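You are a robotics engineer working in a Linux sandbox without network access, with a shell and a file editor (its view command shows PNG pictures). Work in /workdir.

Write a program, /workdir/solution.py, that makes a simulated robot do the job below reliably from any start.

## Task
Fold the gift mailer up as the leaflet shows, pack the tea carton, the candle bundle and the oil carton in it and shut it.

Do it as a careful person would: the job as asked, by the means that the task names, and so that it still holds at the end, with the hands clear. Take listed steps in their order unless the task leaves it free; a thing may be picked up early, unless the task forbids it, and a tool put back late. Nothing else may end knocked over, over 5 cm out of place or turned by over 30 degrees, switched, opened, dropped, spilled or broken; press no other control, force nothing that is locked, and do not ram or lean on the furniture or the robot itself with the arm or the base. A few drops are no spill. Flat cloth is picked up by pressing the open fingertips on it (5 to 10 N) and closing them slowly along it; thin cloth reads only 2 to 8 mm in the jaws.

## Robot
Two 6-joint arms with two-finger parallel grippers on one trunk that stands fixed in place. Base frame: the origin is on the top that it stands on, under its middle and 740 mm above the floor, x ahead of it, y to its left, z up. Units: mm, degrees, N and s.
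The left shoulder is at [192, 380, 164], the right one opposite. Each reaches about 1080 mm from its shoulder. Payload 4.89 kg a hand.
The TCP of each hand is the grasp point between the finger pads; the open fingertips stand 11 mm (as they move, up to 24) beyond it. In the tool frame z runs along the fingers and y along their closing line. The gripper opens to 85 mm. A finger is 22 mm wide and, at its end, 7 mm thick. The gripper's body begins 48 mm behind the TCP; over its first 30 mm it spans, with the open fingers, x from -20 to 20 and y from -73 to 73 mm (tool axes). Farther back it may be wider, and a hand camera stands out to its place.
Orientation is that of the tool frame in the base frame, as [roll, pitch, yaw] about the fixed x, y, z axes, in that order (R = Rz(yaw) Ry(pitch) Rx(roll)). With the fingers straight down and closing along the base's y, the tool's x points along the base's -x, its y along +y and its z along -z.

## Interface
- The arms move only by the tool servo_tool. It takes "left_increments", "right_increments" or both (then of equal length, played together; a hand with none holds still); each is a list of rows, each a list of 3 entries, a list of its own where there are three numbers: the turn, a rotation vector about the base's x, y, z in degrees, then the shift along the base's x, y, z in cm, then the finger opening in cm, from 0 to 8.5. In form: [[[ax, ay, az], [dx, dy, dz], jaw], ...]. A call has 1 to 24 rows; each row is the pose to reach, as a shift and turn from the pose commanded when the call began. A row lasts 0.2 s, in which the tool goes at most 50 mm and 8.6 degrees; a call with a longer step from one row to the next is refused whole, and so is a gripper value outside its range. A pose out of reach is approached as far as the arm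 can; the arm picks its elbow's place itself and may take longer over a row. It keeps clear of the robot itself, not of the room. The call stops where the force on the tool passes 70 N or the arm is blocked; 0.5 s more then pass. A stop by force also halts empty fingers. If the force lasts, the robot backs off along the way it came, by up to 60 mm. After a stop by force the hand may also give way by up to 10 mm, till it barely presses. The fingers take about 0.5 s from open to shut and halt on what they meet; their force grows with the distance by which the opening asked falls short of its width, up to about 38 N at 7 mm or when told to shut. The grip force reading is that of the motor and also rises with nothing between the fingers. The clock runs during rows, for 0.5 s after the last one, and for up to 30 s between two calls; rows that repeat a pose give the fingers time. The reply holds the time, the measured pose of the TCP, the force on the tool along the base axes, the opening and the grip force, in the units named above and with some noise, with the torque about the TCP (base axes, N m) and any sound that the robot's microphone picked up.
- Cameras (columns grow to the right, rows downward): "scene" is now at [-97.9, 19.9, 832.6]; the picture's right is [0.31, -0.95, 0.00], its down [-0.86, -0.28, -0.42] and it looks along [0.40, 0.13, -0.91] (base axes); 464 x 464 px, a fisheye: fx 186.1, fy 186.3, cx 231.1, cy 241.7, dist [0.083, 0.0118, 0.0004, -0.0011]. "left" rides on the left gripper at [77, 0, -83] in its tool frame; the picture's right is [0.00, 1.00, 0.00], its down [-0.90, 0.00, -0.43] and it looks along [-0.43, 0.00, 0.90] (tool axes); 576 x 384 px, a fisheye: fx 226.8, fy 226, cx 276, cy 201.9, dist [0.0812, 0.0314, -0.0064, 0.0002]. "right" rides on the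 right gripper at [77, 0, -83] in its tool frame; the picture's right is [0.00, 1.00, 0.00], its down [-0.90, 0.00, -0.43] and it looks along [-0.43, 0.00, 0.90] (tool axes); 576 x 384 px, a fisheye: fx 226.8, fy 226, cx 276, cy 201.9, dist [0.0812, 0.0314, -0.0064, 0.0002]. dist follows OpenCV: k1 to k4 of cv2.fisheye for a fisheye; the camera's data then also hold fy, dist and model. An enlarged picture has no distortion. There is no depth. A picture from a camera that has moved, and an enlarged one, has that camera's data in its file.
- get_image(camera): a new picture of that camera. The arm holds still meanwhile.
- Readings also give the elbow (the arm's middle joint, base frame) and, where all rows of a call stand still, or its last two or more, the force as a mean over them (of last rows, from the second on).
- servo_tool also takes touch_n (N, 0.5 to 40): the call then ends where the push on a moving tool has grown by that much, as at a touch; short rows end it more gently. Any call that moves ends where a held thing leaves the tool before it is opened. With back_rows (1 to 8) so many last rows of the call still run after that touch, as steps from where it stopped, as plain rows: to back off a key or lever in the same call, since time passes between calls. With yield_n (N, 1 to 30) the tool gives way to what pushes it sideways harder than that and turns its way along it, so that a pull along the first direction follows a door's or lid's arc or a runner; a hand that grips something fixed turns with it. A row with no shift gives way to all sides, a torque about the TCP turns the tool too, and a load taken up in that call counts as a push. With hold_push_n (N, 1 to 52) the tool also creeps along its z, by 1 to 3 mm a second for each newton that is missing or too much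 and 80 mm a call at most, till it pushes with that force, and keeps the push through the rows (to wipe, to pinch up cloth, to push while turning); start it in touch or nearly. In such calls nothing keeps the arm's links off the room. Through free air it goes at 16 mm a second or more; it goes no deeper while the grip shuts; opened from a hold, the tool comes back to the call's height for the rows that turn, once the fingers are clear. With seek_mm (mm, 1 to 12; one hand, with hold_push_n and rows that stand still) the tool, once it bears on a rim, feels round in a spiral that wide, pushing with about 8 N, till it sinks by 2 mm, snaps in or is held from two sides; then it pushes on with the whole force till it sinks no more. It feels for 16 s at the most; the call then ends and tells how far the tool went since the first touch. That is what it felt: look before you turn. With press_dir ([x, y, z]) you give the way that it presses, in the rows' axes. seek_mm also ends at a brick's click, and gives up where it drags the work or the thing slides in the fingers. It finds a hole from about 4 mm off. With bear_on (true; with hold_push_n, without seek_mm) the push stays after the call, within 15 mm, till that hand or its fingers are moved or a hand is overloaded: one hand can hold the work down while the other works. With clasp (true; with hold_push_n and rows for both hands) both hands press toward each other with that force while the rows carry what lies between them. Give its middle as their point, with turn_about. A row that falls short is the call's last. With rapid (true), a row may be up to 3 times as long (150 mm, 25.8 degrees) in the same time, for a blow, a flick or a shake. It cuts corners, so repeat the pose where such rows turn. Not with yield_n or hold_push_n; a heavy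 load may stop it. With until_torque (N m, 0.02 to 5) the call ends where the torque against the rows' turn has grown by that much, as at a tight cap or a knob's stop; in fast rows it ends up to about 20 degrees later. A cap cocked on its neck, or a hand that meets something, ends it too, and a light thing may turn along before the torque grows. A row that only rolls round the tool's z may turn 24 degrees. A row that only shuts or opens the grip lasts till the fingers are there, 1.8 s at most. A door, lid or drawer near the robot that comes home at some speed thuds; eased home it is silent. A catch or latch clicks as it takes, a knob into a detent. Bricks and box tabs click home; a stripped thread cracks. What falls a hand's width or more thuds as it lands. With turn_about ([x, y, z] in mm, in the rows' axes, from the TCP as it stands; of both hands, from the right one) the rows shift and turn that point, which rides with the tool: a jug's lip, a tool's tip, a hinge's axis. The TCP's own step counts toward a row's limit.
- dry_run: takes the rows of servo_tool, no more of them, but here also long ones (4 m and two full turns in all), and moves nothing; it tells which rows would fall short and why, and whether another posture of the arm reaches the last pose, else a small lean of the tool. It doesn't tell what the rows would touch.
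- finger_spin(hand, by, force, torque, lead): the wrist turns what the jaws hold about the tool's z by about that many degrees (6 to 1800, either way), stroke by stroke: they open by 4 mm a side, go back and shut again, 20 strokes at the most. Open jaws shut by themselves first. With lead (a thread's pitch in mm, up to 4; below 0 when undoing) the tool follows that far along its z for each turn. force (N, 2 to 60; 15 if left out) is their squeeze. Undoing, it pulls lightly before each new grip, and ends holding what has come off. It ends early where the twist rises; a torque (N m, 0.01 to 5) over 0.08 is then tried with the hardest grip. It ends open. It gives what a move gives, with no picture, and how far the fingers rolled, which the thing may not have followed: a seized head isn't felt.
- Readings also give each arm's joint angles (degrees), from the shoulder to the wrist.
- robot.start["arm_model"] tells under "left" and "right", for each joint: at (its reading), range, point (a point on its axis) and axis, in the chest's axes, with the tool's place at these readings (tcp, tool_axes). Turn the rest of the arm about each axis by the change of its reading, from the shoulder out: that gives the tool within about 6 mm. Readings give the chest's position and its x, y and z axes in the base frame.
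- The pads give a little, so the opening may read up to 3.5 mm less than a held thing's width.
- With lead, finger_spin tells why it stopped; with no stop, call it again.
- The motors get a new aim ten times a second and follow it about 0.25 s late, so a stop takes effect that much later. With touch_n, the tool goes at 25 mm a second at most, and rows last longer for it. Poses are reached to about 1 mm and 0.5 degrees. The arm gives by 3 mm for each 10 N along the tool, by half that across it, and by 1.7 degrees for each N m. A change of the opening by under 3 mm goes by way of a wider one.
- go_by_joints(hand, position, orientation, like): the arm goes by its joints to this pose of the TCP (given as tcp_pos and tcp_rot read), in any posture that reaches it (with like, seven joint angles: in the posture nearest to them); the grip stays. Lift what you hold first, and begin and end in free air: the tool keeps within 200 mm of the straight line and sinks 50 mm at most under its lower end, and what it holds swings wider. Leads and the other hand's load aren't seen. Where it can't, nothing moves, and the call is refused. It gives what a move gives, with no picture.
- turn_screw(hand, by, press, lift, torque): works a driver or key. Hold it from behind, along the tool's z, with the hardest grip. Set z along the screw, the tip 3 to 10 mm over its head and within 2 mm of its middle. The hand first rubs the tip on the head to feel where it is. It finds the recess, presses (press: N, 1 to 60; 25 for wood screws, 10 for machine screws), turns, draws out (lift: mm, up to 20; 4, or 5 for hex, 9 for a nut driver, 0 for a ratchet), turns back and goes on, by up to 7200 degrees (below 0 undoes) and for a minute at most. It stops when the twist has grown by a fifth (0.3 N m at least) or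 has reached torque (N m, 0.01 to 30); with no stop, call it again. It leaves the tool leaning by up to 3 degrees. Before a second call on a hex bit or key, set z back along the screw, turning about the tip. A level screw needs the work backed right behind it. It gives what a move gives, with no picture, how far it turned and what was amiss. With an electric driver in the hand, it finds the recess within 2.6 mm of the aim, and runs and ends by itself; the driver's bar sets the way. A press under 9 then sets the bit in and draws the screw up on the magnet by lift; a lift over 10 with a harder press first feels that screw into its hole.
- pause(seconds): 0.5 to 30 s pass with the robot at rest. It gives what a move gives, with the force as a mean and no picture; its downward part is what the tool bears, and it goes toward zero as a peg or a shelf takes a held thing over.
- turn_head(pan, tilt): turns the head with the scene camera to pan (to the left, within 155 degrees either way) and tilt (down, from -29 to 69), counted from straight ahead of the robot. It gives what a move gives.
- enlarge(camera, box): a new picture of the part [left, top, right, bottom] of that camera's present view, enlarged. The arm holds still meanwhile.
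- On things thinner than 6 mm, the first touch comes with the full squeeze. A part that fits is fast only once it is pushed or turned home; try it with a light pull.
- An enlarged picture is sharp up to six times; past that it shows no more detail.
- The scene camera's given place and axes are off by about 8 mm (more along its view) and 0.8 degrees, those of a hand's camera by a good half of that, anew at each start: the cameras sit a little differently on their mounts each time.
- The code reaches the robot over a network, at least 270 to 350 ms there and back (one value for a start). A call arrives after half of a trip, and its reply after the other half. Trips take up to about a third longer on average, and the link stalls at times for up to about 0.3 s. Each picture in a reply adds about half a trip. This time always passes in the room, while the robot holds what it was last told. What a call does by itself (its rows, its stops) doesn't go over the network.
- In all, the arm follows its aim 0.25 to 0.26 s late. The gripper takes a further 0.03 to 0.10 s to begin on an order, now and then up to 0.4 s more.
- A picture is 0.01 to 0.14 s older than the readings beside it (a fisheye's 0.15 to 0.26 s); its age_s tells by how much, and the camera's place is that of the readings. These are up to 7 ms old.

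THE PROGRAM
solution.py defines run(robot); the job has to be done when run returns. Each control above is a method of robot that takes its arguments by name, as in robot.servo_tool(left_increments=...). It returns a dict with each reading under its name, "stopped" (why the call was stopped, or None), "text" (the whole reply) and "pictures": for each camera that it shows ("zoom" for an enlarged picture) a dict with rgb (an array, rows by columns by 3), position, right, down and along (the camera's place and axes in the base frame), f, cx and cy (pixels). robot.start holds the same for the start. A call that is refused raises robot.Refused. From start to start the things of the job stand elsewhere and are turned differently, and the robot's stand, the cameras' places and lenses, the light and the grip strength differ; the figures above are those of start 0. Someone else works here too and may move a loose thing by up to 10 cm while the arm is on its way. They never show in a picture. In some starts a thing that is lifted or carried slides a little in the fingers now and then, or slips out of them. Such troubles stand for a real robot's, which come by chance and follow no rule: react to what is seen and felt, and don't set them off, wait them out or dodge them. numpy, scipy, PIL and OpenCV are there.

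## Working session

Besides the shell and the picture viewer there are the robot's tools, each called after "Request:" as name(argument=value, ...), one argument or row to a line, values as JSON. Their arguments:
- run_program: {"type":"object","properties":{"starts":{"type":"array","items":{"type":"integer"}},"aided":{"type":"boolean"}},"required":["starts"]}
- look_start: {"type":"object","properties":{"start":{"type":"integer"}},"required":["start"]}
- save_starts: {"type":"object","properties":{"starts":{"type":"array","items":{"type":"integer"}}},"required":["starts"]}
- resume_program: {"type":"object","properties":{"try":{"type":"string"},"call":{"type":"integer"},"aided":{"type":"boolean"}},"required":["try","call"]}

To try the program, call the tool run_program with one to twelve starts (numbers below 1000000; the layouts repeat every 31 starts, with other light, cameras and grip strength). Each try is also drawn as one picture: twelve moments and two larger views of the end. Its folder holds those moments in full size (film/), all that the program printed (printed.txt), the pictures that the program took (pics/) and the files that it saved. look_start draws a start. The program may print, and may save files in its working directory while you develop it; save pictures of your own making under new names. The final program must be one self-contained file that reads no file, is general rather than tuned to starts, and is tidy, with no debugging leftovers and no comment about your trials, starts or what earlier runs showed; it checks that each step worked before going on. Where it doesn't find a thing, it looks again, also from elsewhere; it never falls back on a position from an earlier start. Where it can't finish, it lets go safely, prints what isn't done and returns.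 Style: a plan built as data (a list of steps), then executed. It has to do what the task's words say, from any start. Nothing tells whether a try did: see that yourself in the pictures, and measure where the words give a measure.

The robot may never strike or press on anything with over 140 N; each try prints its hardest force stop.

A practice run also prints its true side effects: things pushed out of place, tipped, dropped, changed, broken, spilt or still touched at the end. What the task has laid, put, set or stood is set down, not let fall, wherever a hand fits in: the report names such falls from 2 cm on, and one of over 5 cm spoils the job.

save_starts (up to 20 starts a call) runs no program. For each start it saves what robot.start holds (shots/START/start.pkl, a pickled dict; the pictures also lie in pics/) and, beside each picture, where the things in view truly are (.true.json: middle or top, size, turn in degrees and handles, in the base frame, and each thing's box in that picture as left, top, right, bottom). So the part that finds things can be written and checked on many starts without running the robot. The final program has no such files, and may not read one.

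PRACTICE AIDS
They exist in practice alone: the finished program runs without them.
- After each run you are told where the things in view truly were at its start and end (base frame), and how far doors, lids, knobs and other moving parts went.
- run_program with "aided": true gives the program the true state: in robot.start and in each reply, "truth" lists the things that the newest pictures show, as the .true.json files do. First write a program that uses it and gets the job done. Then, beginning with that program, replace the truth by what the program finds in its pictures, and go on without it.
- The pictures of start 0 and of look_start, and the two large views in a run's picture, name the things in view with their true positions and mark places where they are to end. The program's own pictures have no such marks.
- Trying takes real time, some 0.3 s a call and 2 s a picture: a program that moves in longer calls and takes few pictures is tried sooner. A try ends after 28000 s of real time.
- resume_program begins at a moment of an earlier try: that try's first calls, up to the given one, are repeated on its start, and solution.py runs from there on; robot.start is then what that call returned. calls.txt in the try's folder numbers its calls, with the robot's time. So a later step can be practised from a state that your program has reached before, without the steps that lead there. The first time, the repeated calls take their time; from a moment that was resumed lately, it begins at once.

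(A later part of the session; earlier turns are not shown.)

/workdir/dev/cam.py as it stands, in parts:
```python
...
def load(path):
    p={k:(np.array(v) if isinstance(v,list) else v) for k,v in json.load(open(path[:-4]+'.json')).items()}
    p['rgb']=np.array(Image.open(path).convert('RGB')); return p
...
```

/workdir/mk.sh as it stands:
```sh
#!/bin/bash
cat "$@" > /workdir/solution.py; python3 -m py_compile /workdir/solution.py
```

```bash
cd /workdir; cat > dev/lib1.py <<'EOF'
import numpy as np, json, math
from scipy.spatial.transform import Rotation as Rot
HANDS=('left','right')
def vec(*a): return np.array(a,float)
def unit(v): v=np.asarray(v,float); return v/np.linalg.norm(v)
def rot(axis,deg): return Rot.from_rotvec(unit(axis)*np.radians(deg)).as_matrix()
def cos(a): return math.cos(math.radians(a))
def sin(a): return math.sin(math.radians(a))
def hdg(a): return vec(cos(a),sin(a),0)
X,Y,Z=np.eye(3)
def aim(cam,lean=0,to=0):
    """tool pointing down, its camera toward the heading cam, then leaned so that the wrist goes toward the heading to"""
    x=hdg(cam); return rot(hdg(to+90),lean)@np.column_stack([x,np.cross(-Z,x),-Z])
def tiplen(g): return float(np.interp(g,[0,10,20,30,45,60,72,85],[23.9,24.1,24.0,23.4,21.7,19.0,15.7,11]))
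class Rig:
    def __init__(s,robot):
        s.robot=robot; s.r=robot.start; s.p={}; s.R={}; s.g={}; s.T={}; s.n=0
        for h in HANDS: s.sync(h); s.g[h]=min(85.,max(0.,s.r[h+'_finger_gap']))
        s.note(s.r)
    def note(s,r):
        s.n+=1
        for t in r.get('truth') or []: s.T[t['name'].replace('gift mailer ','')]=dict(t,n=s.n)
    def meas(s,h): return np.array(s.r[h+'_tcp_pos'],float),Rot.from_euler('xyz',s.r[h+'_tcp_rot'],degrees=True).as_matrix()
    def sync(s,h): s.p[h],s.R[h]=s.meas(h)
    def force(s,h): return np.array(s.r[h+'_wrist_force'])
    def play(s,paths,**opt):
        n=max(len(v) for v in paths.values())
        for a in range(0,n,24):
            args={}; last={}
            for h,path in paths.items():
                seg=[path[min(i,len(path)-1)] for i in range(a,min(n,a+24))]
                args[h+'_increments']=[[[round(float(x),3) for x in Rot.from_matrix(R@s.R[h].T).as_rotvec(degrees=True)],[round(float(x),3) for x in (p-s.p[h])/10],round(float(g)/10,3)] for p,R,g in seg]
                last[h]=seg[-1]
            s.r=s.robot.servo_tool(**args,**opt); s.note(s.r)
            for h in paths: s.p[h],s.R[h],s.g[h]=last[h]
            if s.r['stopped']:
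                print('STOP',s.r['stopped'][:150])
                for h in paths: s.sync(h)
                return s.r['stopped']
        for h in paths:
            if 'hold_push_n' in opt: s.p[h]=s.meas(h)[0]
            elif np.linalg.norm(s.force(h))<1.2: s.sync(h)
    def here(s,h): return (s.p[h]+s.R[h][:,2]*tiplen(s.g[h]),s.R[h],s.g[h])
    def line(s,h,keys,step=45,turn=8):
        """keys: (point, R, gap); the point is the middle between the fingertips"""
        out=[]; p0,R0,g0=s.here(h)
        for k in keys:
            p,R,g=k[:3]; st=k[3] if len(k)>3 else step
            p=np.asarray(p,float); rv=Rot.from_matrix(R@R0.T).as_rotvec()
            n=max(1,math.ceil(np.linalg.norm((p-R[:,2]*24)-(p0-R0[:,2]*24))/48),math.ceil(np.linalg.norm(p-p0)/st-1e-6),math.ceil(np.degrees(np.linalg.norm(rv))/turn-1e-6),math.ceil(abs(g-g0)/30))
            for i in range(1,n+1):
                f=i/n; Ri=Rot.from_rotvec(rv*f).as_matrix()@R0; gi=g0+(g-g0)*f
                out.append((p0+(p-p0)*f-Ri[:,2]*tiplen(gi),Ri,gi))
            p0,R0,g0=p,R,g
        return out
    def go(s,h,*keys,step=45,turn=8,**opt): return s.play({h:s.line(h,keys,step,turn)},**opt)
    def both(s,l,r,step=45,turn=8,**opt): return s.play({'left':s.line('left',l,step,turn),'right':s.line('right',r,step,turn)},**opt)
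    def by(s,h,d,n=1,**opt):
        p,R,g=s.here(h); return s.go(h,*[(p+d*(i+1)/n,R,g) for i in range(n)],**opt)
    def press(s,h,F,d=-Z,bear=False,n=4,move=0*Z):
        opt=dict(hold_push_n=F,press_dir=[float(x) for x in d])
        if bear: opt['bear_on']=True
        return s.by(h,move,n,**opt)
    def tip(s,h):
        p,R=s.meas(h); return p+R[:,2]*tiplen(min(85,max(0,s.r[h+'_finger_gap'])))
    def pic(s,c):
        r=s.robot.get_image(camera=c); s.note(r); return r['pictures'][c]
    def zoom(s,c,box):
        r=s.robot.enlarge(camera=c,box=box); s.note(r); return r['pictures']['zoom']
    def box(s):
        t=s.T['gift mailer']; yaw=t['yaw']
        P=[(s.T[n]['pivot'],q) for n,q in ()]
        return Frame(t['centre'][:2],yaw)
    def log(s,tag,B=None):
        o=f"[{s.n-1}] {tag} t={s.r['clock']}"
        for k in HANDS:
            t=s.tip(k); f=s.force(k)
            if B: t=B.inv(t); f=f@B.R
            o+=f" {k[0].upper()}:{','.join('%.1f'%x for x in t)} F({','.join('%.1f'%x for x in f)}) g{s.r[k+'_finger_gap']:.0f}"
        m=s.T['gift mailer']
        ab=lambda n:''.join(w[0] for w in n.replace('wing','Wing G').split()).upper()
        o+=f" | {m['centre'][0]:.0f},{m['centre'][1]:.0f},{m['centre'][2]:.0f} y{m['yaw']:.0f} t{m['tilt']} "+' '.join(f"{ab(n)}={t['now']:.0f}" for n,t in sorted(s.T.items()) if 'now' in t and t['n']==s.n and abs(t['now'])>0.5)
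        txt=s.r['text']
        for w in ('click','thud','crack'):
            if w in txt: o+=' <<'+w+'>>'
        print(o)
class Frame:
    def __init__(s,c,yaw): s.c=vec(c[0],c[1],0); s.yaw=yaw; s.R=rot(Z,yaw)
    def __call__(s,*p): return s.c+s.R@np.array(p if len(p)==3 else p[0],float)
    def inv(s,p): return (p-s.c)@s.R
    def key(s,p,R,g=0,*a): return (s(p),s.R@R,g)+a
    def d(s,*v): return s.R@vec(*v)
def edge(p,n,R,gap=0):
    """middle of the fingertips when their edge or corner foremost along n lies at p"""
    off=np.zeros(3)
    for ax,w in ((R[:,1],7+gap/2),(R[:,0],11)):
        if abs(ax@n)>0.02: off-=np.sign(ax@n)*w*ax
    return np.asarray(p,float)+off
def drop(R,gap=0): return abs(R[2,1])*(7+gap/2)+abs(R[2,0])*11
EOF
cat > dev/kin.py <<'EOF'
import numpy as np, pickle
from scipy.spatial.transform import Rotation as Rot
_st=pickle.load(open('/workdir/shots/0/start.pkl','rb'))
def _r(a,t):
    K=np.array([[0,-a[2],a[1]],[a[2],0,-a[0]],[-a[1],a[0],0]]); return np.eye(3)+np.sin(t)*K+(1-np.cos(t))*K@K
class Arm:
    def __init__(s,h):
        m=_st['arm_model'][h]; I=[0,1,3,4,5,6]
        s.at=np.array(m['at'])[I]; s.rng=np.array(m['range'])[I]; s.pt=np.array(m['point'])[I]+[0,0,164]
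        s.ax=np.array(m['axis'])[I]; s.ax/=np.linalg.norm(s.ax,axis=1)[:,None]
        s.tcp=np.array(m['tcp'])+[0,0,164]; s.R0=np.array(m['tool_axes']).T
    def fk(s,q):
        R=np.eye(3); t=np.zeros(3); P=[];A=[]
        for i in range(6):
            P.append(R@s.pt[i]+t); A.append(R@s.ax[i])
            Ri=_r(s.ax[i],np.radians(q[i]-s.at[i])); t=t+R@(s.pt[i]-Ri@s.pt[i]); R=R@Ri
        return R@s.tcp+t,R@s.R0,np.array(P),np.array(A)
    def ik(s,p,R,q):
        q=np.array(q,float)
        for it in range(60):
            p1,R1,P,A=s.fk(q); e=np.r_[p-p1,300*Rot.from_matrix(R@R1.T).as_rotvec()]
            if np.linalg.norm(e)<0.05: break
            J=np.vstack([np.cross(A,p1-P).T,300*A.T])
            d=np.degrees(J.T@np.linalg.solve(J@J.T+25*np.eye(6),e)); q+=d*min(1,15/np.abs(d).max())
        return q,np.linalg.norm(e)
    def caps(s,q):
        p,R,P,A=s.fk(q); z=R[:,2]
        w1=P[3]
        return {'sh':(P[0],P[1],62),'up':(P[1],P[2],55),'el':(P[2],P[2]+(P[3]-P[2])@A[2]*A[2],55),'fo':(P[2]+(P[3]-P[2])@A[2]*A[2],P[3],45),'w1':(P[3],P[4],45),'w2':(P[4],P[5],45),'w3':(P[5],p-z*110,42),'palm':(p-z*65-R[:,1]*50,p-z*65+R[:,1]*50,22),'cam':(p-z*83+R[:,0]*77,p-z*100+R[:,0]*40,22),'fin':(p-z*50,p+z*12,12)}
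def segd(a,b,c,d):
    t=np.linspace(0,1,15)[:,None]; P=a+(b-a)*t; e=d-c
    f=np.clip((P-c)@e/max(e@e,1e-9),0,1)[:,None]; return np.linalg.norm(P-c-f*e,axis=1).min()
MAST=[(np.array([0,0,0.]),np.array([0,0,120.]),48),(np.array([0,0,120.]),np.array([-110,0,830.]),25)]
class Mock:
    """kinematics only"""
    class Refused(Exception): pass
    def __init__(s,q,truth,gap=(85,0),verbose=True):
        s.A={h:Arm(h) for h in('left','right')}; s.q={h:np.array(v,float) for h,v in q.items()}; s.g=dict(zip(('left','right'),gap)); s.t=0; s.truth=truth; s.n=0
        s.start=s.read()
    def read(s):
        r=dict(clock=round(s.t,1),stopped=None,text='',truth=s.truth,pictures={'zoom':None,'scene':None,'left':None,'right':None})
        for h in s.A:
            p,R,_,_=s.A[h].fk(s.q[h]); r[h+'_tcp_pos']=p; r[h+'_tcp_rot']=Rot.from_matrix(R).as_euler('xyz',degrees=True)
            r[h+'_wrist_force']=np.zeros(3); r[h+'_torque']=np.zeros(3); r[h+'_finger_gap']=s.g[h]; r[h+'_gripper_force']=0; r[h+'_joint angles']=np.insert(s.q[h],2,0)
        return r
    def servo_tool(s,**k):
        rows={h:k[h+'_increments'] for h in s.A if h+'_increments' in k}; s.n+=1
        base={h:s.A[h].fk(s.q[h])[:2] for h in rows}; bad={}
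        def note(k,v):
            if k not in bad or v<bad[k]: bad[k]=v
        for i in range(len(next(iter(rows.values())))):
            for h,rw in rows.items():
                a,d,g=rw[i]; q,e=s.A[h].ik(base[h][0]+10*np.array(d),Rot.from_rotvec(a,degrees=True).as_matrix()@base[h][1],s.q[h])
                if e>1: note(h+' unreachable',-e)
                if np.abs(q-s.q[h]).max()>25: note(h+' fast joint',-np.abs(q-s.q[h]).max())
                m=np.minimum(q-s.A[h].rng[:,0],s.A[h].rng[:,1]-q)
                if m.min()<4: note(f'{h} joint{m.argmin()}',m.min())
                if min(abs(q[4]),180-abs(q[4]))<12: note(h+' wrist singular',abs(q[4]))
                s.q[h]=q; s.g[h]=g*10
            C={h:s.A[h].caps(s.q[h]) for h in s.A}
            for a,ca in C['left'].items():
                for b,cb in C['right'].items():
                    d=segd(ca[0],ca[1],cb[0],cb[1])-ca[2]-cb[2]
                    if d<(15 if a in('palm','cam','fin','w3') and b in('palm','cam','fin','w3') else 40): note(f'L.{a}-R.{b}',d)
            for h in rows:
                for a,ca in C[h].items():
                    for mm in MAST:
                        d=segd(ca[0],ca[1],mm[0],mm[1])-ca[2]-mm[2]
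                        if d<25: note(f'{h}.{a}-mast',d)
                    d=min(ca[0][2],ca[1][2])-ca[2]
                    if d<5 and a!='fin': note(f'{h}.{a}-table',d)
                    if min(ca[0][0],ca[1][0])-ca[2]<-260: note(f'{h}.{a}-wall',min(ca[0][0],ca[1][0])-ca[2])
                    if a in('w2','w3','palm','cam','fin'):
                        for b in('sh','up'):
                            cb=C[h][b]; d=segd(ca[0],ca[1],cb[0],cb[1])-ca[2]-cb[2]
                            if d<20: note(f'{h}.{a}-own {b}',d)
            s.t+=0.2
        s.t+=0.9
        if bad: print(f'   !! call {s.n}:',', '.join(f'{k} {v:.0f}' for k,v in bad.items()),{h:np.round(s.q[h]).tolist() for h in rows})
        return s.read()
    def get_image(s,**k): return s.read()
    def enlarge(s,**k): return s.read()
    def turn_head(s,**k): return s.read()
    def pause(s,**k): s.t+=k['seconds']; return s.read()
EOF
cat > mock.py <<'EOF'
import sys; sys.path.insert(0,'/workdir/dev'); sys.path.insert(0,'/workdir')
from kin import *
import solution
x,y,yaw=[float(a) for a in sys.argv[1:4]] if len(sys.argv)>3 else (300,-43,110)
q={'left':[-73.1,-9,109.5,100.6,90,-73.1],'right':[39.4,19.9,68.7,88.6,90,39.5]}
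m=Mock(q,[dict(name='gift mailer',centre=[x,y,2],yaw=yaw,tilt=0)])
solution.run(m); print({h:np.round(m.q[h]).tolist() for h in m.q})
EOF
cat > dev/e2.py <<'EOF'
def run(robot):
    g=Rig(robot); B=g.box(); L,R='left','right'
    V=aim(90)
    # holder
    Rh=aim(0,20,-45); ph=vec(35,-40,3+drop(Rh))
    g.both([((480,500,260),aim(180),0),B.key((150,-100,200),aim(30),0),B.key(ph+(0,0,40),Rh),B.key(ph+(0,0,5),Rh,0,20)],
           [B.key((-30,200,200),aim(180)),B.key((-30,326,60),aim(180)),B.key((-30,326,8),aim(180),0,20)])
    g.log('near',B)
    g.press(L,25,bear=True); g.log('hold',B)
    for i in range(2): g.go(R,B.key((-30,324,1.2),aim(180),0,4)); g.log('low',B)
    g.press(R,5,B.d(0,-1,0),n=3); g.log('edge',B)
    g.press(R,5,B.d(0,-1,0),n=6,move=vec(0,0,12)); g.log('lift',B)
    g.press(R,5,B.d(0,-1,0),n=6,move=vec(0,0,12)); g.log('lift',B)
    g.zoom('scene',[150,130,330,310])
EOF
./mk.sh dev/lib1.py dev/e2.py; python3 mock.py
```

```text
[1] near t=5.7 L:35.0,-40.0,12.4 F(0.0,0.0,0.0) g0 R:-30.0,326.0,8.0 F(0.0,0.0,0.0) g0 | 300,-43,2 y110 t0 
[2] hold t=7.4 L:35.0,-40.0,12.4 F(0.0,0.0,0.0) g0 R:-30.0,326.0,8.0 F(0.0,0.0,0.0) g0 | 300,-43,2 y110 t0 
[3] low t=8.7 L:35.0,-40.0,12.4 F(0.0,0.0,0.0) g0 R:-30.0,324.0,1.2 F(0.0,0.0,0.0) g0 | 300,-43,2 y110 t0 
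[4] low t=9.8 L:35.0,-40.0,12.4 F(0.0,0.0,0.0) g0 R:-30.0,324.0,1.2 F(0.0,0.0,0.0) g0 | 300,-43,2 y110 t0 
[5] edge t=11.3 L:35.0,-40.0,12.4 F(0.0,0.0,0.0) g0 R:-30.0,324.0,1.2 F(0.0,0.0,0.0) g0 | 300,-43,2 y110 t0 
[6] lift t=13.4 L:35.0,-40.0,12.4 F(0.0,0.0,0.0) g0 R:-30.0,324.0,13.2 F(0.0,0.0,0.0) g0 | 300,-43,2 y110 t0 
[7] lift t=15.5 L:35.0,-40.0,12.4 F(0.0,0.0,0.0) g0 R:-30.0,324.0,25.2 F(0.0,0.0,0.0) g0 | 300,-43,2 y110 t0 
{'left': [30.0, 14.0, 130.0, 146.0, 70.0, -39.0], 'right': [70.0, -28.0, 157.0, 129.0, 90.0, -40.0]}
```

Request:
resume_program(
  try="016_start0",
  call=14,
  aided=true,
)

```text
start 0: the program ran to its end; ended at 44 s after 8 calls; force stops 0; side effects: gift is still touched; picture: runs/017_start0/film.png
truly, at the start (base frame, mm): gift mailer middle [206.0, 221.0, 2.0], turned 106.0 degrees; tea carton middle [333.0, 618.0, 18.0], turned -91.0 degrees; gift mailer inside top [202.0, 220.0, 3.0], turned 106.0 degrees; candle bundle middle [173.0, 625.0, 18.0], turned -96.0 degrees; oil carton middle [253.0, 622.0, 20.0], turned -91.0 degrees; order board middle [248.0, 622.0, 4.0], turned -93.0 degrees; gift mailer left front ear middle [330.0, 128.0, 2.0], turned to -0.0 degrees (shut 90.0, open 0.0); gift mailer left inner wall middle [262.0, 22.0, 2.0], turned to 0.0 degrees (shut 90.0, open 0.0); gift mailer left wall top middle [252.0, 57.0, 2.0], turned to 0.0 degrees (shut 90.0, open 0.0); gift mailer left outer wall middle [242.0, 93.0, 2.0], turned to 0.0 degrees (shut 90.0, open 0.0); gift mailer front wall middle [297.0, 247.0, 2.0], turned to 0.0 degrees (shut 90.0, open 0.0)
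truly, at the end (base frame, mm): gift mailer middle [300.0, -43.0, 2.0], turned 110.0 degrees; tea carton middle [333.0, 618.0, 18.0], turned -91.0 degrees; gift mailer inside top [296.0, -44.0, 3.0], turned 110.0 degrees; candle bundle middle [173.0, 625.0, 18.0], turned -96.0 degrees; oil carton middle [253.0, 622.0, 20.0], turned -91.0 degrees; gift mailer tuck flap middle [38.0, -139.0, 2.0], turned to 0.0 degrees (shut 90.0, open 0.0); gift mailer front wall middle [390.0, -10.0, 2.0], turned to 0.3 degrees (shut 90.0, open 0.0); gift mailer right front ear middle [346.0, 105.0, 2.0], turned to 0.4 degrees (shut 90.0, open 0.0); gift mailer right outer wall middle [255.0, 81.0, 2.0], turned to 0.2 degrees (shut 90.0, open 0.0); gift mailer lid middle [122.0, -108.0, 2.0], turned to -0.0 degrees (shut 90.0, open 0.0); gift mailer right wall top middle [242.0, 117.0, 2.0], turned to -0.1 degrees (shut 90.0, open 0.0); gift mailer back wall middle [210.0, -76.0, 2.0], turned to 0.0 degrees (shut 90.0, open 0.0); gift mailer left lid wing middle [161.0, -214.0, 2.0], turned to 0.3 degrees (shut 90.0, open 0.0); gift mailer right back ear middle [170.0, 40.0, 2.0], turned to 0.5 degrees (shut 90.0, open 0.0); gift mailer left front ear middle [431.0, -126.0, 2.0], turned to 0.1 degrees (shut 90.0, open 0.0); gift mailer right inner wall middle [229.0, 151.0, 2.0], turned to -0.0 degrees (shut 90.0, open 0.0)
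truly, parts that move: gift mailer left front ear turns from 90 (shut) to 0 (open) degrees: -0 at the start, -0 to 0.1 on the way, 0.1 at the end; gift mailer left inner wall turns from 90 (shut) to 0 (open) degrees: 0 at the start, 0 to 0 on the way, -0 at the end; gift mailer left wall top turns from 90 (shut) to 0 (open) degrees: 0 at the start, -0.1 to 0 on the way, -0.1 at the end; gift mailer left outer wall turns from 90 (shut) to 0 (open) degrees: 0 at the start, 0 to 0.4 on the way, 0.3 at the end; gift mailer front wall turns from 90 (shut) to 0 (open) degrees: 0 at the start, 0 to 0.3 on the way, 0.3 at the end; gift mailer back wall turns from 90 (shut) to 0 (open) degrees: -0 at the start, -0 to 0.1 on the way, 0 at the end; gift mailer left back ear turns from 90 (shut) to 0 (open) degrees: 0 at the start, 0 to 0.3 on the way, 0.3 at the end; gift mailer right outer wall turns from 90 (shut) to 0 (open) degrees: 0 at the start, 0 to 0.3 on the way, 0.2 at the end
[1] near t=33.8 L:34.8,-39.3,12.4 F(-0.1,1.1,0.6) g0 R:-30.1,325.1,7.4 F(-0.4,0.0,-0.1) g0 | 300,-43,2 y110 t0 
[2] hold t=35.5 L:34.7,-39.6,5.4 F(3.7,4.3,22.1) g0 R:-30.1,325.1,7.4 F(-0.7,-0.3,-0.3) g0 | 300,-43,2 y110 t0 
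[3] low t=36.6 L:34.7,-39.6,5.4 F(4.8,4.8,26.1) g0 R:-30.1,325.1,7.4 F(0.1,0.4,-0.2) g0 | 300,-43,2 y110 t0 
[4] low t=37.8 L:34.7,-39.7,5.4 F(4.6,4.6,25.6) g0 R:-30.1,325.1,7.4 F(0.4,-0.3,0.8) g0 | 300,-43,2 y110 t0 
[5] edge t=39.3 L:34.7,-39.7,5.4 F(4.0,4.6,25.3) g0 R:-30.3,321.7,7.3 F(-0.5,-0.2,0.7) g0 | 300,-43,2 y110 t0 
[6] lift t=41.4 L:34.5,-39.8,5.4 F(4.1,3.8,25.0) g0 R:-30.3,315.1,19.3 F(0.3,-1.0,-0.3) g0 | 300,-43,2 y110 t0 
[7] lift t=43.5 L:34.5,-39.8,5.4 F(4.3,4.6,25.5) g0 R:-30.1,307.5,31.2 F(0.4,0.7,0.2) g0 | 300,-43,2 y110 t0
```

```bash
cd /workdir; cat > dev/e2.py <<'EOF'
def run(robot):
    g=Rig(robot); B=g.box(); L,R='left','right'
    print(robot.start['text'][:1500])
    g.go(R,B.key((-30,324,1.2),aim(180),0,4)); g.log('low',B); print(g.r['text'][:1500])
    print(robot.dry_run(right_increments=[[[0,0,0],[0,0,-0.3],0],[[0,0,0],[0,0,-0.6],0]])['text'])
    g.go(R,B.key((0,324,7),aim(180),0)); g.log('low',B); print(g.r['text'][:300])
    g.go(R,B.key((0,324,1.2),aim(180),0,4)); g.log('low',B); print(g.r['text'][:300])
EOF
./mk.sh dev/lib1.py dev/e2.py; cat runs/017_start0/calls.txt | tail -9
```

```text
14 28.2 s servo_tool
15 33.8 s servo_tool
16 35.5 s servo_tool
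17 36.6 s servo_tool
18 37.8 s servo_tool
19 39.3 s servo_tool
20 41.4 s servo_tool
21 43.5 s servo_tool
22 43.8 s enlarge
```

Request:
resume_program(
  try="017_start0",
  call=16,
  aided=true,
)

```text
start 0: the program ran to its end; ended at 40 s after 4 calls; force stops 0; side effects: gift is still touched; picture: runs/018_start0/film.png
truly, at the start (base frame, mm): gift mailer middle [206.0, 221.0, 2.0], turned 106.0 degrees; tea carton middle [333.0, 618.0, 18.0], turned -91.0 degrees; gift mailer inside top [202.0, 220.0, 3.0], turned 106.0 degrees; candle bundle middle [173.0, 625.0, 18.0], turned -96.0 degrees; oil carton middle [253.0, 622.0, 20.0], turned -91.0 degrees; order board middle [248.0, 622.0, 4.0], turned -93.0 degrees; gift mailer left front ear middle [330.0, 128.0, 2.0], turned to -0.0 degrees (shut 90.0, open 0.0); gift mailer left inner wall middle [262.0, 22.0, 2.0], turned to 0.0 degrees (shut 90.0, open 0.0); gift mailer left wall top middle [252.0, 57.0, 2.0], turned to 0.0 degrees (shut 90.0, open 0.0); gift mailer left outer wall middle [242.0, 93.0, 2.0], turned to 0.0 degrees (shut 90.0, open 0.0); gift mailer front wall middle [297.0, 247.0, 2.0], turned to 0.0 degrees (shut 90.0, open 0.0)
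truly, at the end (base frame, mm): gift mailer middle [300.0, -43.0, 2.0], turned 110.0 degrees; tea carton middle [333.0, 618.0, 18.0], turned -91.0 degrees; gift mailer inside top [296.0, -44.0, 3.0], turned 110.0 degrees; candle bundle middle [173.0, 625.0, 18.0], turned -96.0 degrees; oil carton middle [253.0, 622.0, 20.0], turned -91.0 degrees; gift mailer tuck flap middle [37.0, -139.0, 2.0], turned to 0.0 degrees (shut 90.0, open 0.0); gift mailer front wall middle [389.0, -10.0, 2.0], turned to 0.3 degrees (shut 90.0, open 0.0); gift mailer right front ear middle [346.0, 105.0, 2.0], turned to 0.4 degrees (shut 90.0, open 0.0); gift mailer right outer wall middle [254.0, 82.0, 2.0], turned to 0.2 degrees (shut 90.0, open 0.0); gift mailer lid middle [122.0, -108.0, 2.0], turned to -0.0 degrees (shut 90.0, open 0.0); gift mailer right wall top middle [242.0, 117.0, 2.0], turned to -0.1 degrees (shut 90.0, open 0.0); gift mailer back wall middle [210.0, -76.0, 2.0], turned to 0.0 degrees (shut 90.0, open 0.0); gift mailer right back ear middle [169.0, 40.0, 2.0], turned to 0.5 degrees (shut 90.0, open 0.0); gift mailer left front ear middle [431.0, -125.0, 2.0], turned to 0.1 degrees (shut 90.0, open 0.0); gift mailer right inner wall middle [229.0, 151.0, 2.0], turned to -0.0 degrees (shut 90.0, open 0.0); gift mailer left lid wing middle [160.0, -214.0, 2.0], turned to 0.3 degrees (shut 90.0, open 0.0)
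truly, parts that move: gift mailer left front ear turns from 90 (shut) to 0 (open) degrees: -0 at the start, -0 to 0.1 on the way, 0.1 at the end; gift mailer left inner wall turns from 90 (shut) to 0 (open) degrees: 0 at the start, 0 to 0 on the way, -0 at the end; gift mailer left wall top turns from 90 (shut) to 0 (open) degrees: 0 at the start, -0.1 to 0 on the way, -0.1 at the end; gift mailer left outer wall turns from 90 (shut) to 0 (open) degrees: 0 at the start, 0 to 0.3 on the way, 0.3 at the end; gift mailer front wall turns from 90 (shut) to 0 (open) degrees: 0 at the start, 0 to 0.3 on the way, 0.3 at the end; gift mailer left back ear turns from 90 (shut) to 0 (open) degrees: 0.3 at the start, 0.3 to 0.3 on the way, 0.3 at the end; gift mailer back wall turns from 90 (shut) to 0 (open) degrees: 0 at the start, 0 to 0 on the way, 0 at the end; gift mailer left lid wing turns from 90 (shut) to 0 (open) degrees: 0.3 at the start, 0.3 to 0.3 on the way, 0.3 at the end
t_torque: [0.03, -0.02, 0.02]
right_finger_gap: 0.0
right_gripper_force: 30.3
right_joint angles: [69.9, -23.3, 0.0, 159.0, 135.2, 90.1, -40.3]
right_elbow: [-3.7, -574.8, 554.2]
left joints allow a turn about the tool's z of: [130.0, -210.0]
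chest position: [0.0, -0.1, 164.0]
chest axes: [[1.0, 0.0, 0.0002], [0.0, 1.0, 0.0], [-0.0002, 0.0, 1.0]]
head pan, tilt: [5.1, 62.1]
[1] low t=36.6 L:34.5,-39.7,5.3 F(5.4,5.4,25.3) g0 R:-29.9,325.2,7.5 F(0.3,-0.0,0.5) g0 | 300,-43,2 y110 t0 
clock: 36.6
left_tcp_pos: [329.1, 10.4, 27.7]
left_tcp_rot: [-165.2, 13.9, 111.8]
left_wrist_force: [-6.9, 3.2, 25.3]
left_still pressing with: 25
left_torque: [0.16, 0.31, -0.02]
left_finger_gap: 0.0
left_gripper_force: 27.8
left_joint angles: [30.4, 15.0, 0.0, 130.4, 147.1, 69.9, -39.4]
left_elbow: [149.8, 357.0, 575.2]
right_tcp_pos: [4.7, -182.2, 31.4]
right_tcp_rot: [179.8, -0.3, -69.9]
right_wrist_force: [-0.1, 0.3, 0.5]
right_torque: [0.05, 0.0, 0.01]
right_finger_gap: 0.0
right_gripper_force: 29.2
right_joint angles: [69.9, -23.3, 0.0, 159.0, 135.2, 90.1, -40.3]
right_elbow: [-3.7, -574.8, 554.2]
right hand out of reach, approached as far as the arm can: row 1 (row 1: the arm would meet the robot's body; short by 3.0 mm and 0.0 degrees)
right joints allow a turn about the tool's z of: [210.0, -130.0]
chest position: [0.0, -0.1, 164.0]
chest axes: [[1.0, 0.0, 0.0003], [0.0, 1.0, 0.0], [-0.0003, 0.0, 1.0]]
head pan, tilt: [5.1, 62.1]
right hand would fall short: row 2 (row 2: the arm would meet the robot's body; short by 5.0 mm and 0.0 degrees; no clear posture reaches the last pose from here; it does with the tool turned by [-6.0, -14.0, 0.0] degrees about the base axes)
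[2] low t=38.0 L:34.5,-39.8,5.3 F(2.0,5.3,25.2) g0 R:1.1,324.9,7.7 F(-0.5,0.8,0.1) g0 | 300,-43,2 y110 t0 
clock: 38.0
left_tcp_pos: [329.2, 10.5, 27.7]
left_tcp_rot: [-165.2, 14.1, 111.8]
left_wrist_force: [-5.7, 0.1, 25.2]
left_still pressing with: 25
left_torque: [0.05, 0.27, 0.0]
left_finger_gap: 0.0
left_gripper_force: 27.7
left_joint angles: [30.3, 15.0, 0.0, 130.5, 147.3, 69.7, -39.5]
left_elbow: 
[3] low t=39.3 L:34.5,-39.8,5.3 F(3.6,3.7,26.0) g0 R:-1.3,324.2,0.9 F(-0.0,0.9,0.6) g0 | 300,-43,2 y110 t0 
clock: 39.3
left_tcp_pos: [329.2, 10.4, 27.7]
left_tcp_rot: [-165.2, 13.9, 111.8]
left_wrist_force: [-4.7, 2.1, 26.0]
left_still pressing with: 25
left_torque: [0.14, 0.32, 0.01]
left_finger_gap: 0.0
left_gripper_force: 27.9
left_joint angles: [30.4, 15.0, 0.0, 130.4, 147.1, 69.9, -39.4]
left_elbow:
```

```bash
cd /workdir; cat runs/018_start0/printed.txt
```

```text
clock: 35.5
left_tcp_pos: [329.1, 10.4, 27.7]
left_tcp_rot: [-165.3, 13.9, 111.8]
left_wrist_force: [-5.3, 2.6, 22.4]
left_mean force: [-3.34, 1.66, 15.26]
left_still pressing with: 25
left_torque: [0.12, 0.27, -0.02]
left_finger_gap: 0.0
left_gripper_force: 27.9
left_joint angles: [30.4, 15.0, 0.0, 130.4, 147.1, 69.9, -39.3]
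left_elbow: [149.8, 357.0, 575.2]
right_tcp_pos: [4.7, -182.2, 31.4]
right_tcp_rot: [179.8, -0.3, -69.9]
right_wrist_force: [-0.4, 0.7, 0.4]
right_mean force: [-0.15, -0.3, -0.14]
right_torque: [0.03, -0.02, 0.02]
right_finger_gap: 0.0
right_gripper_force: 30.3
right_joint angles: [69.9, -23.3, 0.0, 159.0, 135.2, 90.1, -40.3]
right_elbow: [-3.7, -574.8, 554.2]
left joints allow a turn about the tool's z of: [130.0, -210.0]
chest position: [0.0, -0.1, 164.0]
chest axes: [[1.0, 0.0, 0.0002], [0.0, 1.0, 0.0], [-0.0002, 0.0, 1.0]]
head pan, tilt: [5.1, 62.1]
[1] low t=36.6 L:34.5,-39.7,5.3 F(5.4,5.4,25.3) g0 R:-29.9,325.2,7.5 F(0.3,-0.0,0.5) g0 | 300,-43,2 y110 t0 
clock: 36.6
left_tcp_pos: [329.1, 10.4, 27.7]
left_tcp_rot: [-165.2, 13.9, 111.8]
left_wrist_force: [-6.9, 3.2, 25.3]
left_still pressing with: 25
left_torque: [0.16, 0.31, -0.02]
left_finger_gap: 0.0
left_gripper_force: 27.8
left_joint angles: [30.4, 15.0, 0.0, 130.4, 147.1, 69.9, -39.4]
left_elbow: [149.8, 357.0, 575.2]
right_tcp_pos: [4.7, -182.2, 31.4]
right_tcp_rot: [179.8, -0.3, -69.9]
right_wrist_force: [-0.1, 0.3, 0.5]
right_torque: [0.05, 0.0, 0.01]
right_finger_gap: 0.0
right_gripper_force: 29.2
right_joint angles: [69.9, -23.3, 0.0, 159.0, 135.2, 90.1, -40.3]
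right_elbow: [-3.7, -574.8, 554.2]
right hand out of reach, approached as far as the arm can: row 1 (row 1: the arm would meet the robot's body; short by 3.0 mm and 0.0 degrees)
right joints allow a turn about the tool's z of: [210.0, -130.0]
chest position: [0.0, -0.1, 164.0]
chest axes: [[1.0, 0.0, 0.0003], [0.0, 1.0, 0.0], [-0.0003, 0.0, 1.0]]
head pan, tilt: [5.1, 62.1]
right hand would fall short: row 2 (row 2: the arm would meet the robot's body; short by 5.0 mm and 0.0 degrees; no clear posture reaches the last pose from here; it does with the tool turned by [-6.0, -14.0, 0.0] degrees about the base axes)
[2] low t=38.0 L:34.5,-39.8,5.3 F(2.0,5.3,25.2) g0 R:1.1,324.9,7.7 F(-0.5,0.8,0.1) g0 | 300,-43,2 y110 t0 
clock: 38.0
left_tcp_pos: [329.2, 10.5, 27.7]
left_tcp_rot: [-165.2, 14.1, 111.8]
left_wrist_force: [-5.7, 0.1, 25.2]
left_still pressing with: 25
left_torque: [0.05, 0.27, 0.0]
left_finger_gap: 0.0
left_gripper_force: 27.7
left_joint angles: [30.3, 15.0, 0.0, 130.5, 147.3, 69.7, -39.5]
left_elbow: 
[3] low t=39.3 L:34.5,-39.8,5.3 F(3.6,3.7,26.0) g0 R:-1.3,324.2,0.9 F(-0.0,0.9,0.6) g0 | 300,-43,2 y110 t0 
clock: 39.3
left_tcp_pos: [329.2, 10.4, 27.7]
left_tcp_rot: [-165.2, 13.9, 111.8]
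left_wrist_force: [-4.7, 2.1, 26.0]
left_still pressing with: 25
left_torque: [0.14, 0.32, 0.01]
left_finger_gap: 0.0
left_gripper_force: 27.9
left_joint angles: [30.4, 15.0, 0.0, 130.4, 147.1, 69.9, -39.4]
left_elbow:
```

```bash
cd /workdir; python3 - <<'EOF'
import re
s=open('dev/lib1.py').read()
s=s.replace("""            if s.r['stopped']:
""","""            for k,v in s.r.items():
                if 'out of reach' in k: print('SHORT',k,v)
            if s.r['stopped']:
""")
open('dev/lib1.py','w').write(s)
s=open('dev/kin.py').read()
s=s.replace("if m.min()<4:","if q[2]>154: note(h+' elbow',159-q[2])\n                if m.min()<4:")
open('dev/kin.py','w').write(s)
EOF
cat > dev/e2.py <<'EOF'
def run(robot):
    g=Rig(robot); B=g.box(); L,R='left','right'
    for it in range(2):
        B=g.box(); y0=B.yaw%360
        if abs(y0-270)<2 and np.linalg.norm(B.c-(290,0,0))<6: break
        g.go(R,B.key((132,0,80),aim(0),70),B.key((132,0,7),aim(0),70,25))
        g.press(R,18); g.log('press',B)
        z=g.here(R)[0][2]; n=max(2,int(abs(270-y0)/4))
        keys=[Frame(B.c+(vec(290,0,0)-B.c)*i/n,y0+(270-y0)*i/n).key((132,0,z),aim(0),70,15) for i in range(1,n+1)]
        for a in range(0,n,20):
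            z1=g.here(R)[0][2]
            g.go(R,*[(vec(k[0][0],k[0][1],z1),)+k[1:] for k in keys[a:a+20]],hold_push_n=18,press_dir=[0,0,-1]); g.log('turn',g.box())
        g.by(R,Z*40,2); g.log('up',g.box())
    g.go(R,(vec(300,-200,200),aim(270),0)); g.log('end')
EOF
./mk.sh dev/lib1.py dev/e2.py; python3 mock.py | grep '!!'
```

```text
   !! call 3: right.cam-mast 18 {'right': [54.0, 6.0, 139.0, 145.0, 90.0, 44.0]}
   !! call 8: right.cam-mast 18 {'right': [54.0, 6.0, 139.0, 145.0, 90.0, 44.0]}
```

Request:
resume_program(
  try="016_start0",
  call=14,
  aided=true,
)

```text
start 0: the program ran to its end; ended at 55 s after 15 calls; force stops 0; side effects: none; picture: runs/019_start0/film.png
truly, at the start (base frame, mm): gift mailer middle [206.0, 221.0, 2.0], turned 106.0 degrees; tea carton middle [333.0, 618.0, 18.0], turned -91.0 degrees; gift mailer inside top [202.0, 220.0, 3.0], turned 106.0 degrees; candle bundle middle [173.0, 625.0, 18.0], turned -96.0 degrees; oil carton middle [253.0, 622.0, 20.0], turned -91.0 degrees; order board middle [248.0, 622.0, 4.0], turned -93.0 degrees; gift mailer left front ear middle [330.0, 128.0, 2.0], turned to -0.0 degrees (shut 90.0, open 0.0); gift mailer left inner wall middle [262.0, 22.0, 2.0], turned to 0.0 degrees (shut 90.0, open 0.0); gift mailer left wall top middle [252.0, 57.0, 2.0], turned to 0.0 degrees (shut 90.0, open 0.0); gift mailer left outer wall middle [242.0, 93.0, 2.0], turned to 0.0 degrees (shut 90.0, open 0.0); gift mailer front wall middle [297.0, 247.0, 2.0], turned to 0.0 degrees (shut 90.0, open 0.0)
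truly, at the end (base frame, mm): gift mailer middle [300.0, -43.0, 2.0], turned 110.0 degrees; tea carton middle [333.0, 618.0, 18.0], turned -91.0 degrees; gift mailer inside top [296.0, -44.0, 3.0], turned 110.0 degrees; candle bundle middle [173.0, 625.0, 18.0], turned -96.0 degrees; oil carton middle [253.0, 622.0, 20.0], turned -91.0 degrees; gift mailer left back ear middle [254.0, -190.0, 2.0], turned to 0.3 degrees (shut 90.0, open 0.0); gift mailer left outer wall middle [346.0, -167.0, 2.0], turned to 0.3 degrees (shut 90.0, open 0.0); gift mailer left wall top middle [358.0, -202.0, 2.0], turned to -0.1 degrees (shut 90.0, open 0.0); gift mailer left inner wall middle [371.0, -237.0, 2.0], turned to -0.0 degrees (shut 90.0, open 0.0); gift mailer left lid wing middle [160.0, -214.0, 2.0], turned to 0.3 degrees (shut 90.0, open 0.0); gift mailer left front ear middle [431.0, -125.0, 2.0], turned to 0.1 degrees (shut 90.0, open 0.0); gift mailer back wall middle [210.0, -76.0, 2.0], turned to 0.0 degrees (shut 90.0, open 0.0); gift mailer lid middle [122.0, -108.0, 2.0], turned to -0.0 degrees (shut 90.0, open 0.0); gift mailer front wall middle [389.0, -10.0, 2.0], turned to 0.3 degrees (shut 90.0, open 0.0); order board middle [248.0, 622.0, 4.0], turned -93.0 degrees; gift mailer tuck flap middle [37.0, -139.0, 2.0], turned to 0.0 degrees (shut 90.0, open 0.0)
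truly, parts that move: gift mailer left front ear turns from 90 (shut) to 0 (open) degrees: -0 at the start, -0 to 0.1 on the way, 0.1 at the end; gift mailer left inner wall turns from 90 (shut) to 0 (open) degrees: 0 at the start, 0 to 0 on the way, -0 at the end; gift mailer left wall top turns from 90 (shut) to 0 (open) degrees: 0 at the start, -0.1 to 0 on the way, -0.1 at the end; gift mailer left outer wall turns from 90 (shut) to 0 (open) degrees: 0 at the start, 0 to 0.3 on the way, 0.3 at the end; gift mailer front wall turns from 90 (shut) to 0 (open) degrees: 0 at the start, 0 to 0.3 on the way, 0.3 at the end; gift mailer left back ear turns from 90 (shut) to 0 (open) degrees: 0.3 at the start, 0.3 to 0.3 on the way, 0.3 at the end; gift mailer back wall turns from 90 (shut) to 0 (open) degrees: 0 at the start, 0 to 0 on the way, 0 at the end; gift mailer left lid wing turns from 90 (shut) to 0 (open) degrees: 0.3 at the start, 0.3 to 0.3 on the way, 0.3 at the end
SHORT right hand out of reach, approached as far as the arm can row 15 (row 15: joint 6 at its end (1 is at the shoulder); short by 5.0 mm and 4.0 degrees)
[3] press t=35.0 L:772.3,-291.5,258.7 F(-0.6,0.2,0.1) g85 R:58.4,36.8,57.4 F(1.5,0.3,-0.8) g70 | 300,-43,2 y110 t0 
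SHORT right hand out of reach, approached as far as the arm can row 1 (row 1: joint 6 at its end (1 is at the shoulder); short by 8.0 mm and 7.0 degrees)
SHORT right hand out of reach, approached as far as the arm can row 1 (row 1: joint 6 at its end (1 is at the shoulder); short by 8.0 mm and 4.0 degrees)
[5] turn t=37.2 L:772.3,-291.5,258.7 F(-0.9,-0.2,0.2) g85 R:60.3,36.9,57.0 F(-0.0,-0.3,0.3) g70 | 300,-43,2 y110 t0 
SHORT right hand out of reach, approached as far as the arm can row 3 (row 3: joint 6 at its end (1 is at the shoulder); short by 7.0 mm and 0.0 degrees)
SHORT right hand out of reach, approached as far as the arm can row 1 (row 1: joint 6 at its end (1 is at the shoulder); short by 9.0 mm and 4.0 degrees)
[7] turn t=39.8 L:772.3,-291.5,258.7 F(0.8,-0.2,0.6) g85 R:54.1,69.5,42.2 F(-0.3,0.4,-0.4) g70 | 300,-43,2 y110 t0 
[8] up t=41.8 L:772.2,-291.6,258.8 F(0.7,-0.2,0.0) g85 R:54.8,70.7,81.1 F(-0.0,-0.4,-0.5) g70 | 300,-43,2 y110 t0 
SHORT right hand out of reach, approached as far as the arm can row 1 (row 1: joint 6 at its end (1 is at the shoulder); short by 13.0 mm and 8.0 degrees)
[10] press t=45.3 L:772.3,-291.5,258.7 F(-0.5,-0.4,0.6) g85 R:54.8,70.2,57.3 F(-0.4,0.3,0.3) g70 | 300,-43,2 y110 t0 
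SHORT right hand out of reach, approached as far as the arm can row 1 (row 1: joint 6 at its end (1 is at the shoulder); short by 10.0 mm and 7.0 degrees)
SHORT right hand out of reach, approached as far as the arm can row 1 (row 1: joint 6 at its end (1 is at the shoulder); short by 8.0 mm and 4.0 degrees)
[12] turn t=47.4 L:772.3,-291.5,258.7 F(0.0,0.3,-0.3) g85 R:57.5,71.7,56.5 F(1.0,-0.6,-0.1) g70 | 300,-43,2 y110 t0 
SHORT right hand out of reach, approached as far as the arm can row 1 (row 1: joint 6 at its end (1 is at the shoulder); short by 5.0 mm and 0.0 degrees)
[13] turn t=48.5 L:772.3,-291.5,258.7 F(-0.4,-0.1,0.7) g85 R:56.1,78.8,52.5 F(0.5,0.3,0.0) g70 | 300,-43,2 y110 t0 
[14] up t=50.1 L:772.2,-291.6,258.7 F(0.4,-0.8,0.4) g85 R:55.9,79.4,92.9 F(-0.4,-0.1,0.0) g70 | 300,-43,2 y110 t0 
[15] end t=54.6 L:309.9,782.4,258.8 F(0.0,-0.8,0.2) g85 R:300.8,-200.3,199.4 F(0.3,0.0,-0.4) g0 | 300,-43,2 y110 t0
```

```bash
cd /workdir; python3 - <<'EOF'
s=open('dev/lib1.py').read()
a=s.index("    def line(s,h,keys"); b=s.index("    def go(s,h")
s=s[:a]+'''    def line(s,h,keys,step=45,turn=8):
        """keys: (point, R, gap); the point is the middle between the fingertips"""
        out=[]; p0,R0,g0=s.here(h); t0,c0=split(h,p0,R0)
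        for k in keys:
            p,R,g=k[:3]; st=k[3] if len(k)>3 else step
            p=np.asarray(p,float); t1,c1=split(h,p,R)
            n=max(1,math.ceil(np.linalg.norm((p-R[:,2]*24)-(p0-R0[:,2]*24))/46),math.ceil(np.linalg.norm(p-p0)/st-1e-6),math.ceil(math.hypot(np.linalg.norm(t1-t0),c1-c0)/turn+abs(c1-c0)*np.linalg.norm(t1-t0)/2000-1e-6),math.ceil(abs(g-g0)/30))
            for i in range(1,n+1):
                f=i/n; Ri=Rot.from_rotvec(t0+(t1-t0)*f,degrees=True).as_matrix()@aim(c0+(c1-c0)*f); gi=g0+(g-g0)*f
                out.append((p0+(p-p0)*f-Ri[:,2]*tiplen(gi),Ri,gi))
            p0,R0,g0,t0,c0=p,R,g,t1,c1
        return out
'''+s[b:]
s=s.replace("class Rig:",'''def split(h,p,R):
    """tilt (rotation vector) and camera heading, unwrapped away from the wrist's end stop"""
    ax=np.cross(-Z,R[:,2]); n=np.linalg.norm(ax); t=ax/max(n,1e-9)*math.degrees(math.atan2(n,-R[2,2]))
    x=Rot.from_rotvec(-t,degrees=True).apply(R[:,0]); side=1 if h=='left' else -1
    w=p-R[:,2]*266-vec(60,420*side,0); stop=math.degrees(math.atan2(w[1],w[0])+side*math.asin(min(1,134/math.hypot(w[0],w[1]))))
    return t,stop+(math.degrees(math.atan2(x[1],x[0]))-stop)%360
class Rig:''')
open('dev/lib1.py','w').write(s)
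EOF
./mk.sh dev/lib1.py dev/e2.py; python3 mock.py | grep '!!'
```

```text
   !! call 3: right.cam-mast 18 {'right': [54.0, 6.0, 139.0, 145.0, 90.0, 44.0]}
   !! call 8: right.cam-mast 18 {'right': [54.0, 6.0, 139.0, 145.0, 90.0, 44.0]}
```

Request:
resume_program(
  try="016_start0",
  call=14,
  aided=true,
)

```text
start 0: the program ran to its end; ended at 66 s after 13 calls; force stops 0; side effects: none; picture: runs/020_start0/film.png
truly, at the start (base frame, mm): gift mailer middle [206.0, 221.0, 2.0], turned 106.0 degrees; tea carton middle [333.0, 618.0, 18.0], turned -91.0 degrees; gift mailer inside top [202.0, 220.0, 3.0], turned 106.0 degrees; candle bundle middle [173.0, 625.0, 18.0], turned -96.0 degrees; oil carton middle [253.0, 622.0, 20.0], turned -91.0 degrees; order board middle [248.0, 622.0, 4.0], turned -93.0 degrees; gift mailer left front ear middle [330.0, 128.0, 2.0], turned to -0.0 degrees (shut 90.0, open 0.0); gift mailer left inner wall middle [262.0, 22.0, 2.0], turned to 0.0 degrees (shut 90.0, open 0.0); gift mailer left wall top middle [252.0, 57.0, 2.0], turned to 0.0 degrees (shut 90.0, open 0.0); gift mailer left outer wall middle [242.0, 93.0, 2.0], turned to 0.0 degrees (shut 90.0, open 0.0); gift mailer front wall middle [297.0, 247.0, 2.0], turned to 0.0 degrees (shut 90.0, open 0.0)
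truly, at the end (base frame, mm): gift mailer middle [368.0, -109.0, 2.0], turned -166.0 degrees; tea carton middle [333.0, 618.0, 18.0], turned -91.0 degrees; gift mailer inside top [369.0, -113.0, 3.0], turned -166.0 degrees; candle bundle middle [173.0, 625.0, 18.0], turned -96.0 degrees; oil carton middle [253.0, 622.0, 20.0], turned -91.0 degrees; gift mailer right back ear middle [271.0, -229.0, 2.0], turned to 0.3 degrees (shut 90.0, open 0.0); gift mailer right outer wall middle [239.0, -140.0, 2.0], turned to -0.0 degrees (shut 90.0, open 0.0); gift mailer back wall middle [391.0, -202.0, 2.0], turned to -0.0 degrees (shut 90.0, open 0.0); gift mailer right wall top middle [203.0, -149.0, 2.0], turned to 1.0 degrees (shut 90.0, open 0.0); gift mailer right lid wing middle [304.0, -320.0, 2.0], turned to 0.3 degrees (shut 90.0, open 0.0); gift mailer right inner wall middle [167.0, -158.0, 2.0], turned to 0.1 degrees (shut 90.0, open 0.0); gift mailer lid middle [413.0, -293.0, 2.0], turned to 0.0 degrees (shut 90.0, open 0.0); gift mailer right front ear middle [227.0, -46.0, 2.0], turned to 0.4 degrees (shut 90.0, open 0.0); gift mailer front wall middle [346.0, -17.0, 2.0], turned to 0.2 degrees (shut 90.0, open 0.0); gift mailer left back ear middle [509.0, -172.0, 2.0], turned to 0.3 degrees (shut 90.0, open 0.0); order board middle [248.0, 622.0, 4.0], turned -93.0 degrees
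truly, parts that move: gift mailer left front ear turns from 90 (shut) to 0 (open) degrees: -0 at the start, -0 to 0.1 on the way, 0.1 at the end; gift mailer left inner wall turns from 90 (shut) to 0 (open) degrees: 0 at the start, 0 to 0 on the way, -0 at the end; gift mailer left wall top turns from 90 (shut) to 0 (open) degrees: 0 at the start, -0.1 to 0 on the way, -0.1 at the end; gift mailer left outer wall turns from 90 (shut) to 0 (open) degrees: 0 at the start, -0.7 to 0.3 on the way, -0.7 at the end; gift mailer front wall turns from 90 (shut) to 0 (open) degrees: 0 at the start, 0 to 0.3 on the way, 0.2 at the end; gift mailer left back ear turns from 90 (shut) to 0 (open) degrees: 0.3 at the start, 0.3 to 0.3 on the way, 0.3 at the end; gift mailer back wall turns from 90 (shut) to 0 (open) degrees: 0 at the start, 0 to 0.1 on the way, -0 at the end; gift mailer left lid wing turns from 90 (shut) to 0 (open) degrees: 0.3 at the start, 0.3 to 0.3 on the way, 0.3 at the end
[3] press t=37.3 L:772.3,-291.5,258.8 F(0.2,0.6,-0.6) g85 R:132.8,-0.4,2.4 F(-5.2,1.8,20.1) g72 | 300,-43,2 y110 t0 
STOP stopped in row 12 (right hand): the held thing left the tool; the commanded pose is now the measured one
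[4] turn t=40.5 L:634.3,-538.5,258.7 F(-0.0,0.6,0.0) g85 R:121.4,20.5,3.0 F(-0.9,0.3,4.0) g71 | 276,-49,2 y128 t0 RWT=1
[6] turn t=47.4 L:278.2,-851.2,258.8 F(-0.3,-0.1,0.5) g85 R:31.5,29.0,2.3 F(5.0,-1.3,18.1) g72 | 327,-113,2 y163 t0 
STOP stopped in row 2 (right hand): the held thing left the tool; the commanded pose is now the measured one
[7] up t=48.7 L:278.9,-850.7,258.8 F(0.4,-0.2,-0.3) g85 R:31.5,29.6,17.6 F(0.3,0.2,0.6) g73 | 328,-113,2 y163 t0 
[9] press t=55.3 L:278.9,-850.8,258.5 F(0.6,-0.1,-0.6) g85 R:131.3,-0.5,2.6 F(3.5,1.4,18.6) g72 | 328,-113,2 y163 t0 
[10] turn t=60.3 L:-112.3,-894.6,258.5 F(-0.3,0.5,-0.3) g85 R:99.5,11.3,2.2 F(5.7,-3.2,16.7) g72 | 339,-119,2 y-171 t0 RWT=1
[11] turn t=62.3 L:-159.3,-878.8,258.5 F(-0.6,0.5,0.3) g85 R:82.3,4.4,2.3 F(7.2,0.3,17.6) g72 | 368,-109,2 y-166 t0 LOW=-1 RWT=1
STOP stopped in row 2 (right hand): the held thing left the tool; the commanded pose is now the measured one
[12] up t=63.6 L:-159.4,-878.6,258.5 F(-0.0,1.0,-0.3) g85 R:79.8,4.8,11.8 F(0.6,-0.4,-0.8) g70 | 368,-109,2 y-166 t0 LOW=-1 RWT=1
[13] end t=65.7 L:310.4,782.0,258.2 F(-0.3,0.0,0.0) g85 R:298.5,-201.3,199.4 F(0.2,-0.5,-1.1) g0 | 368,-109,2 y-166 t0 RWT=1
```

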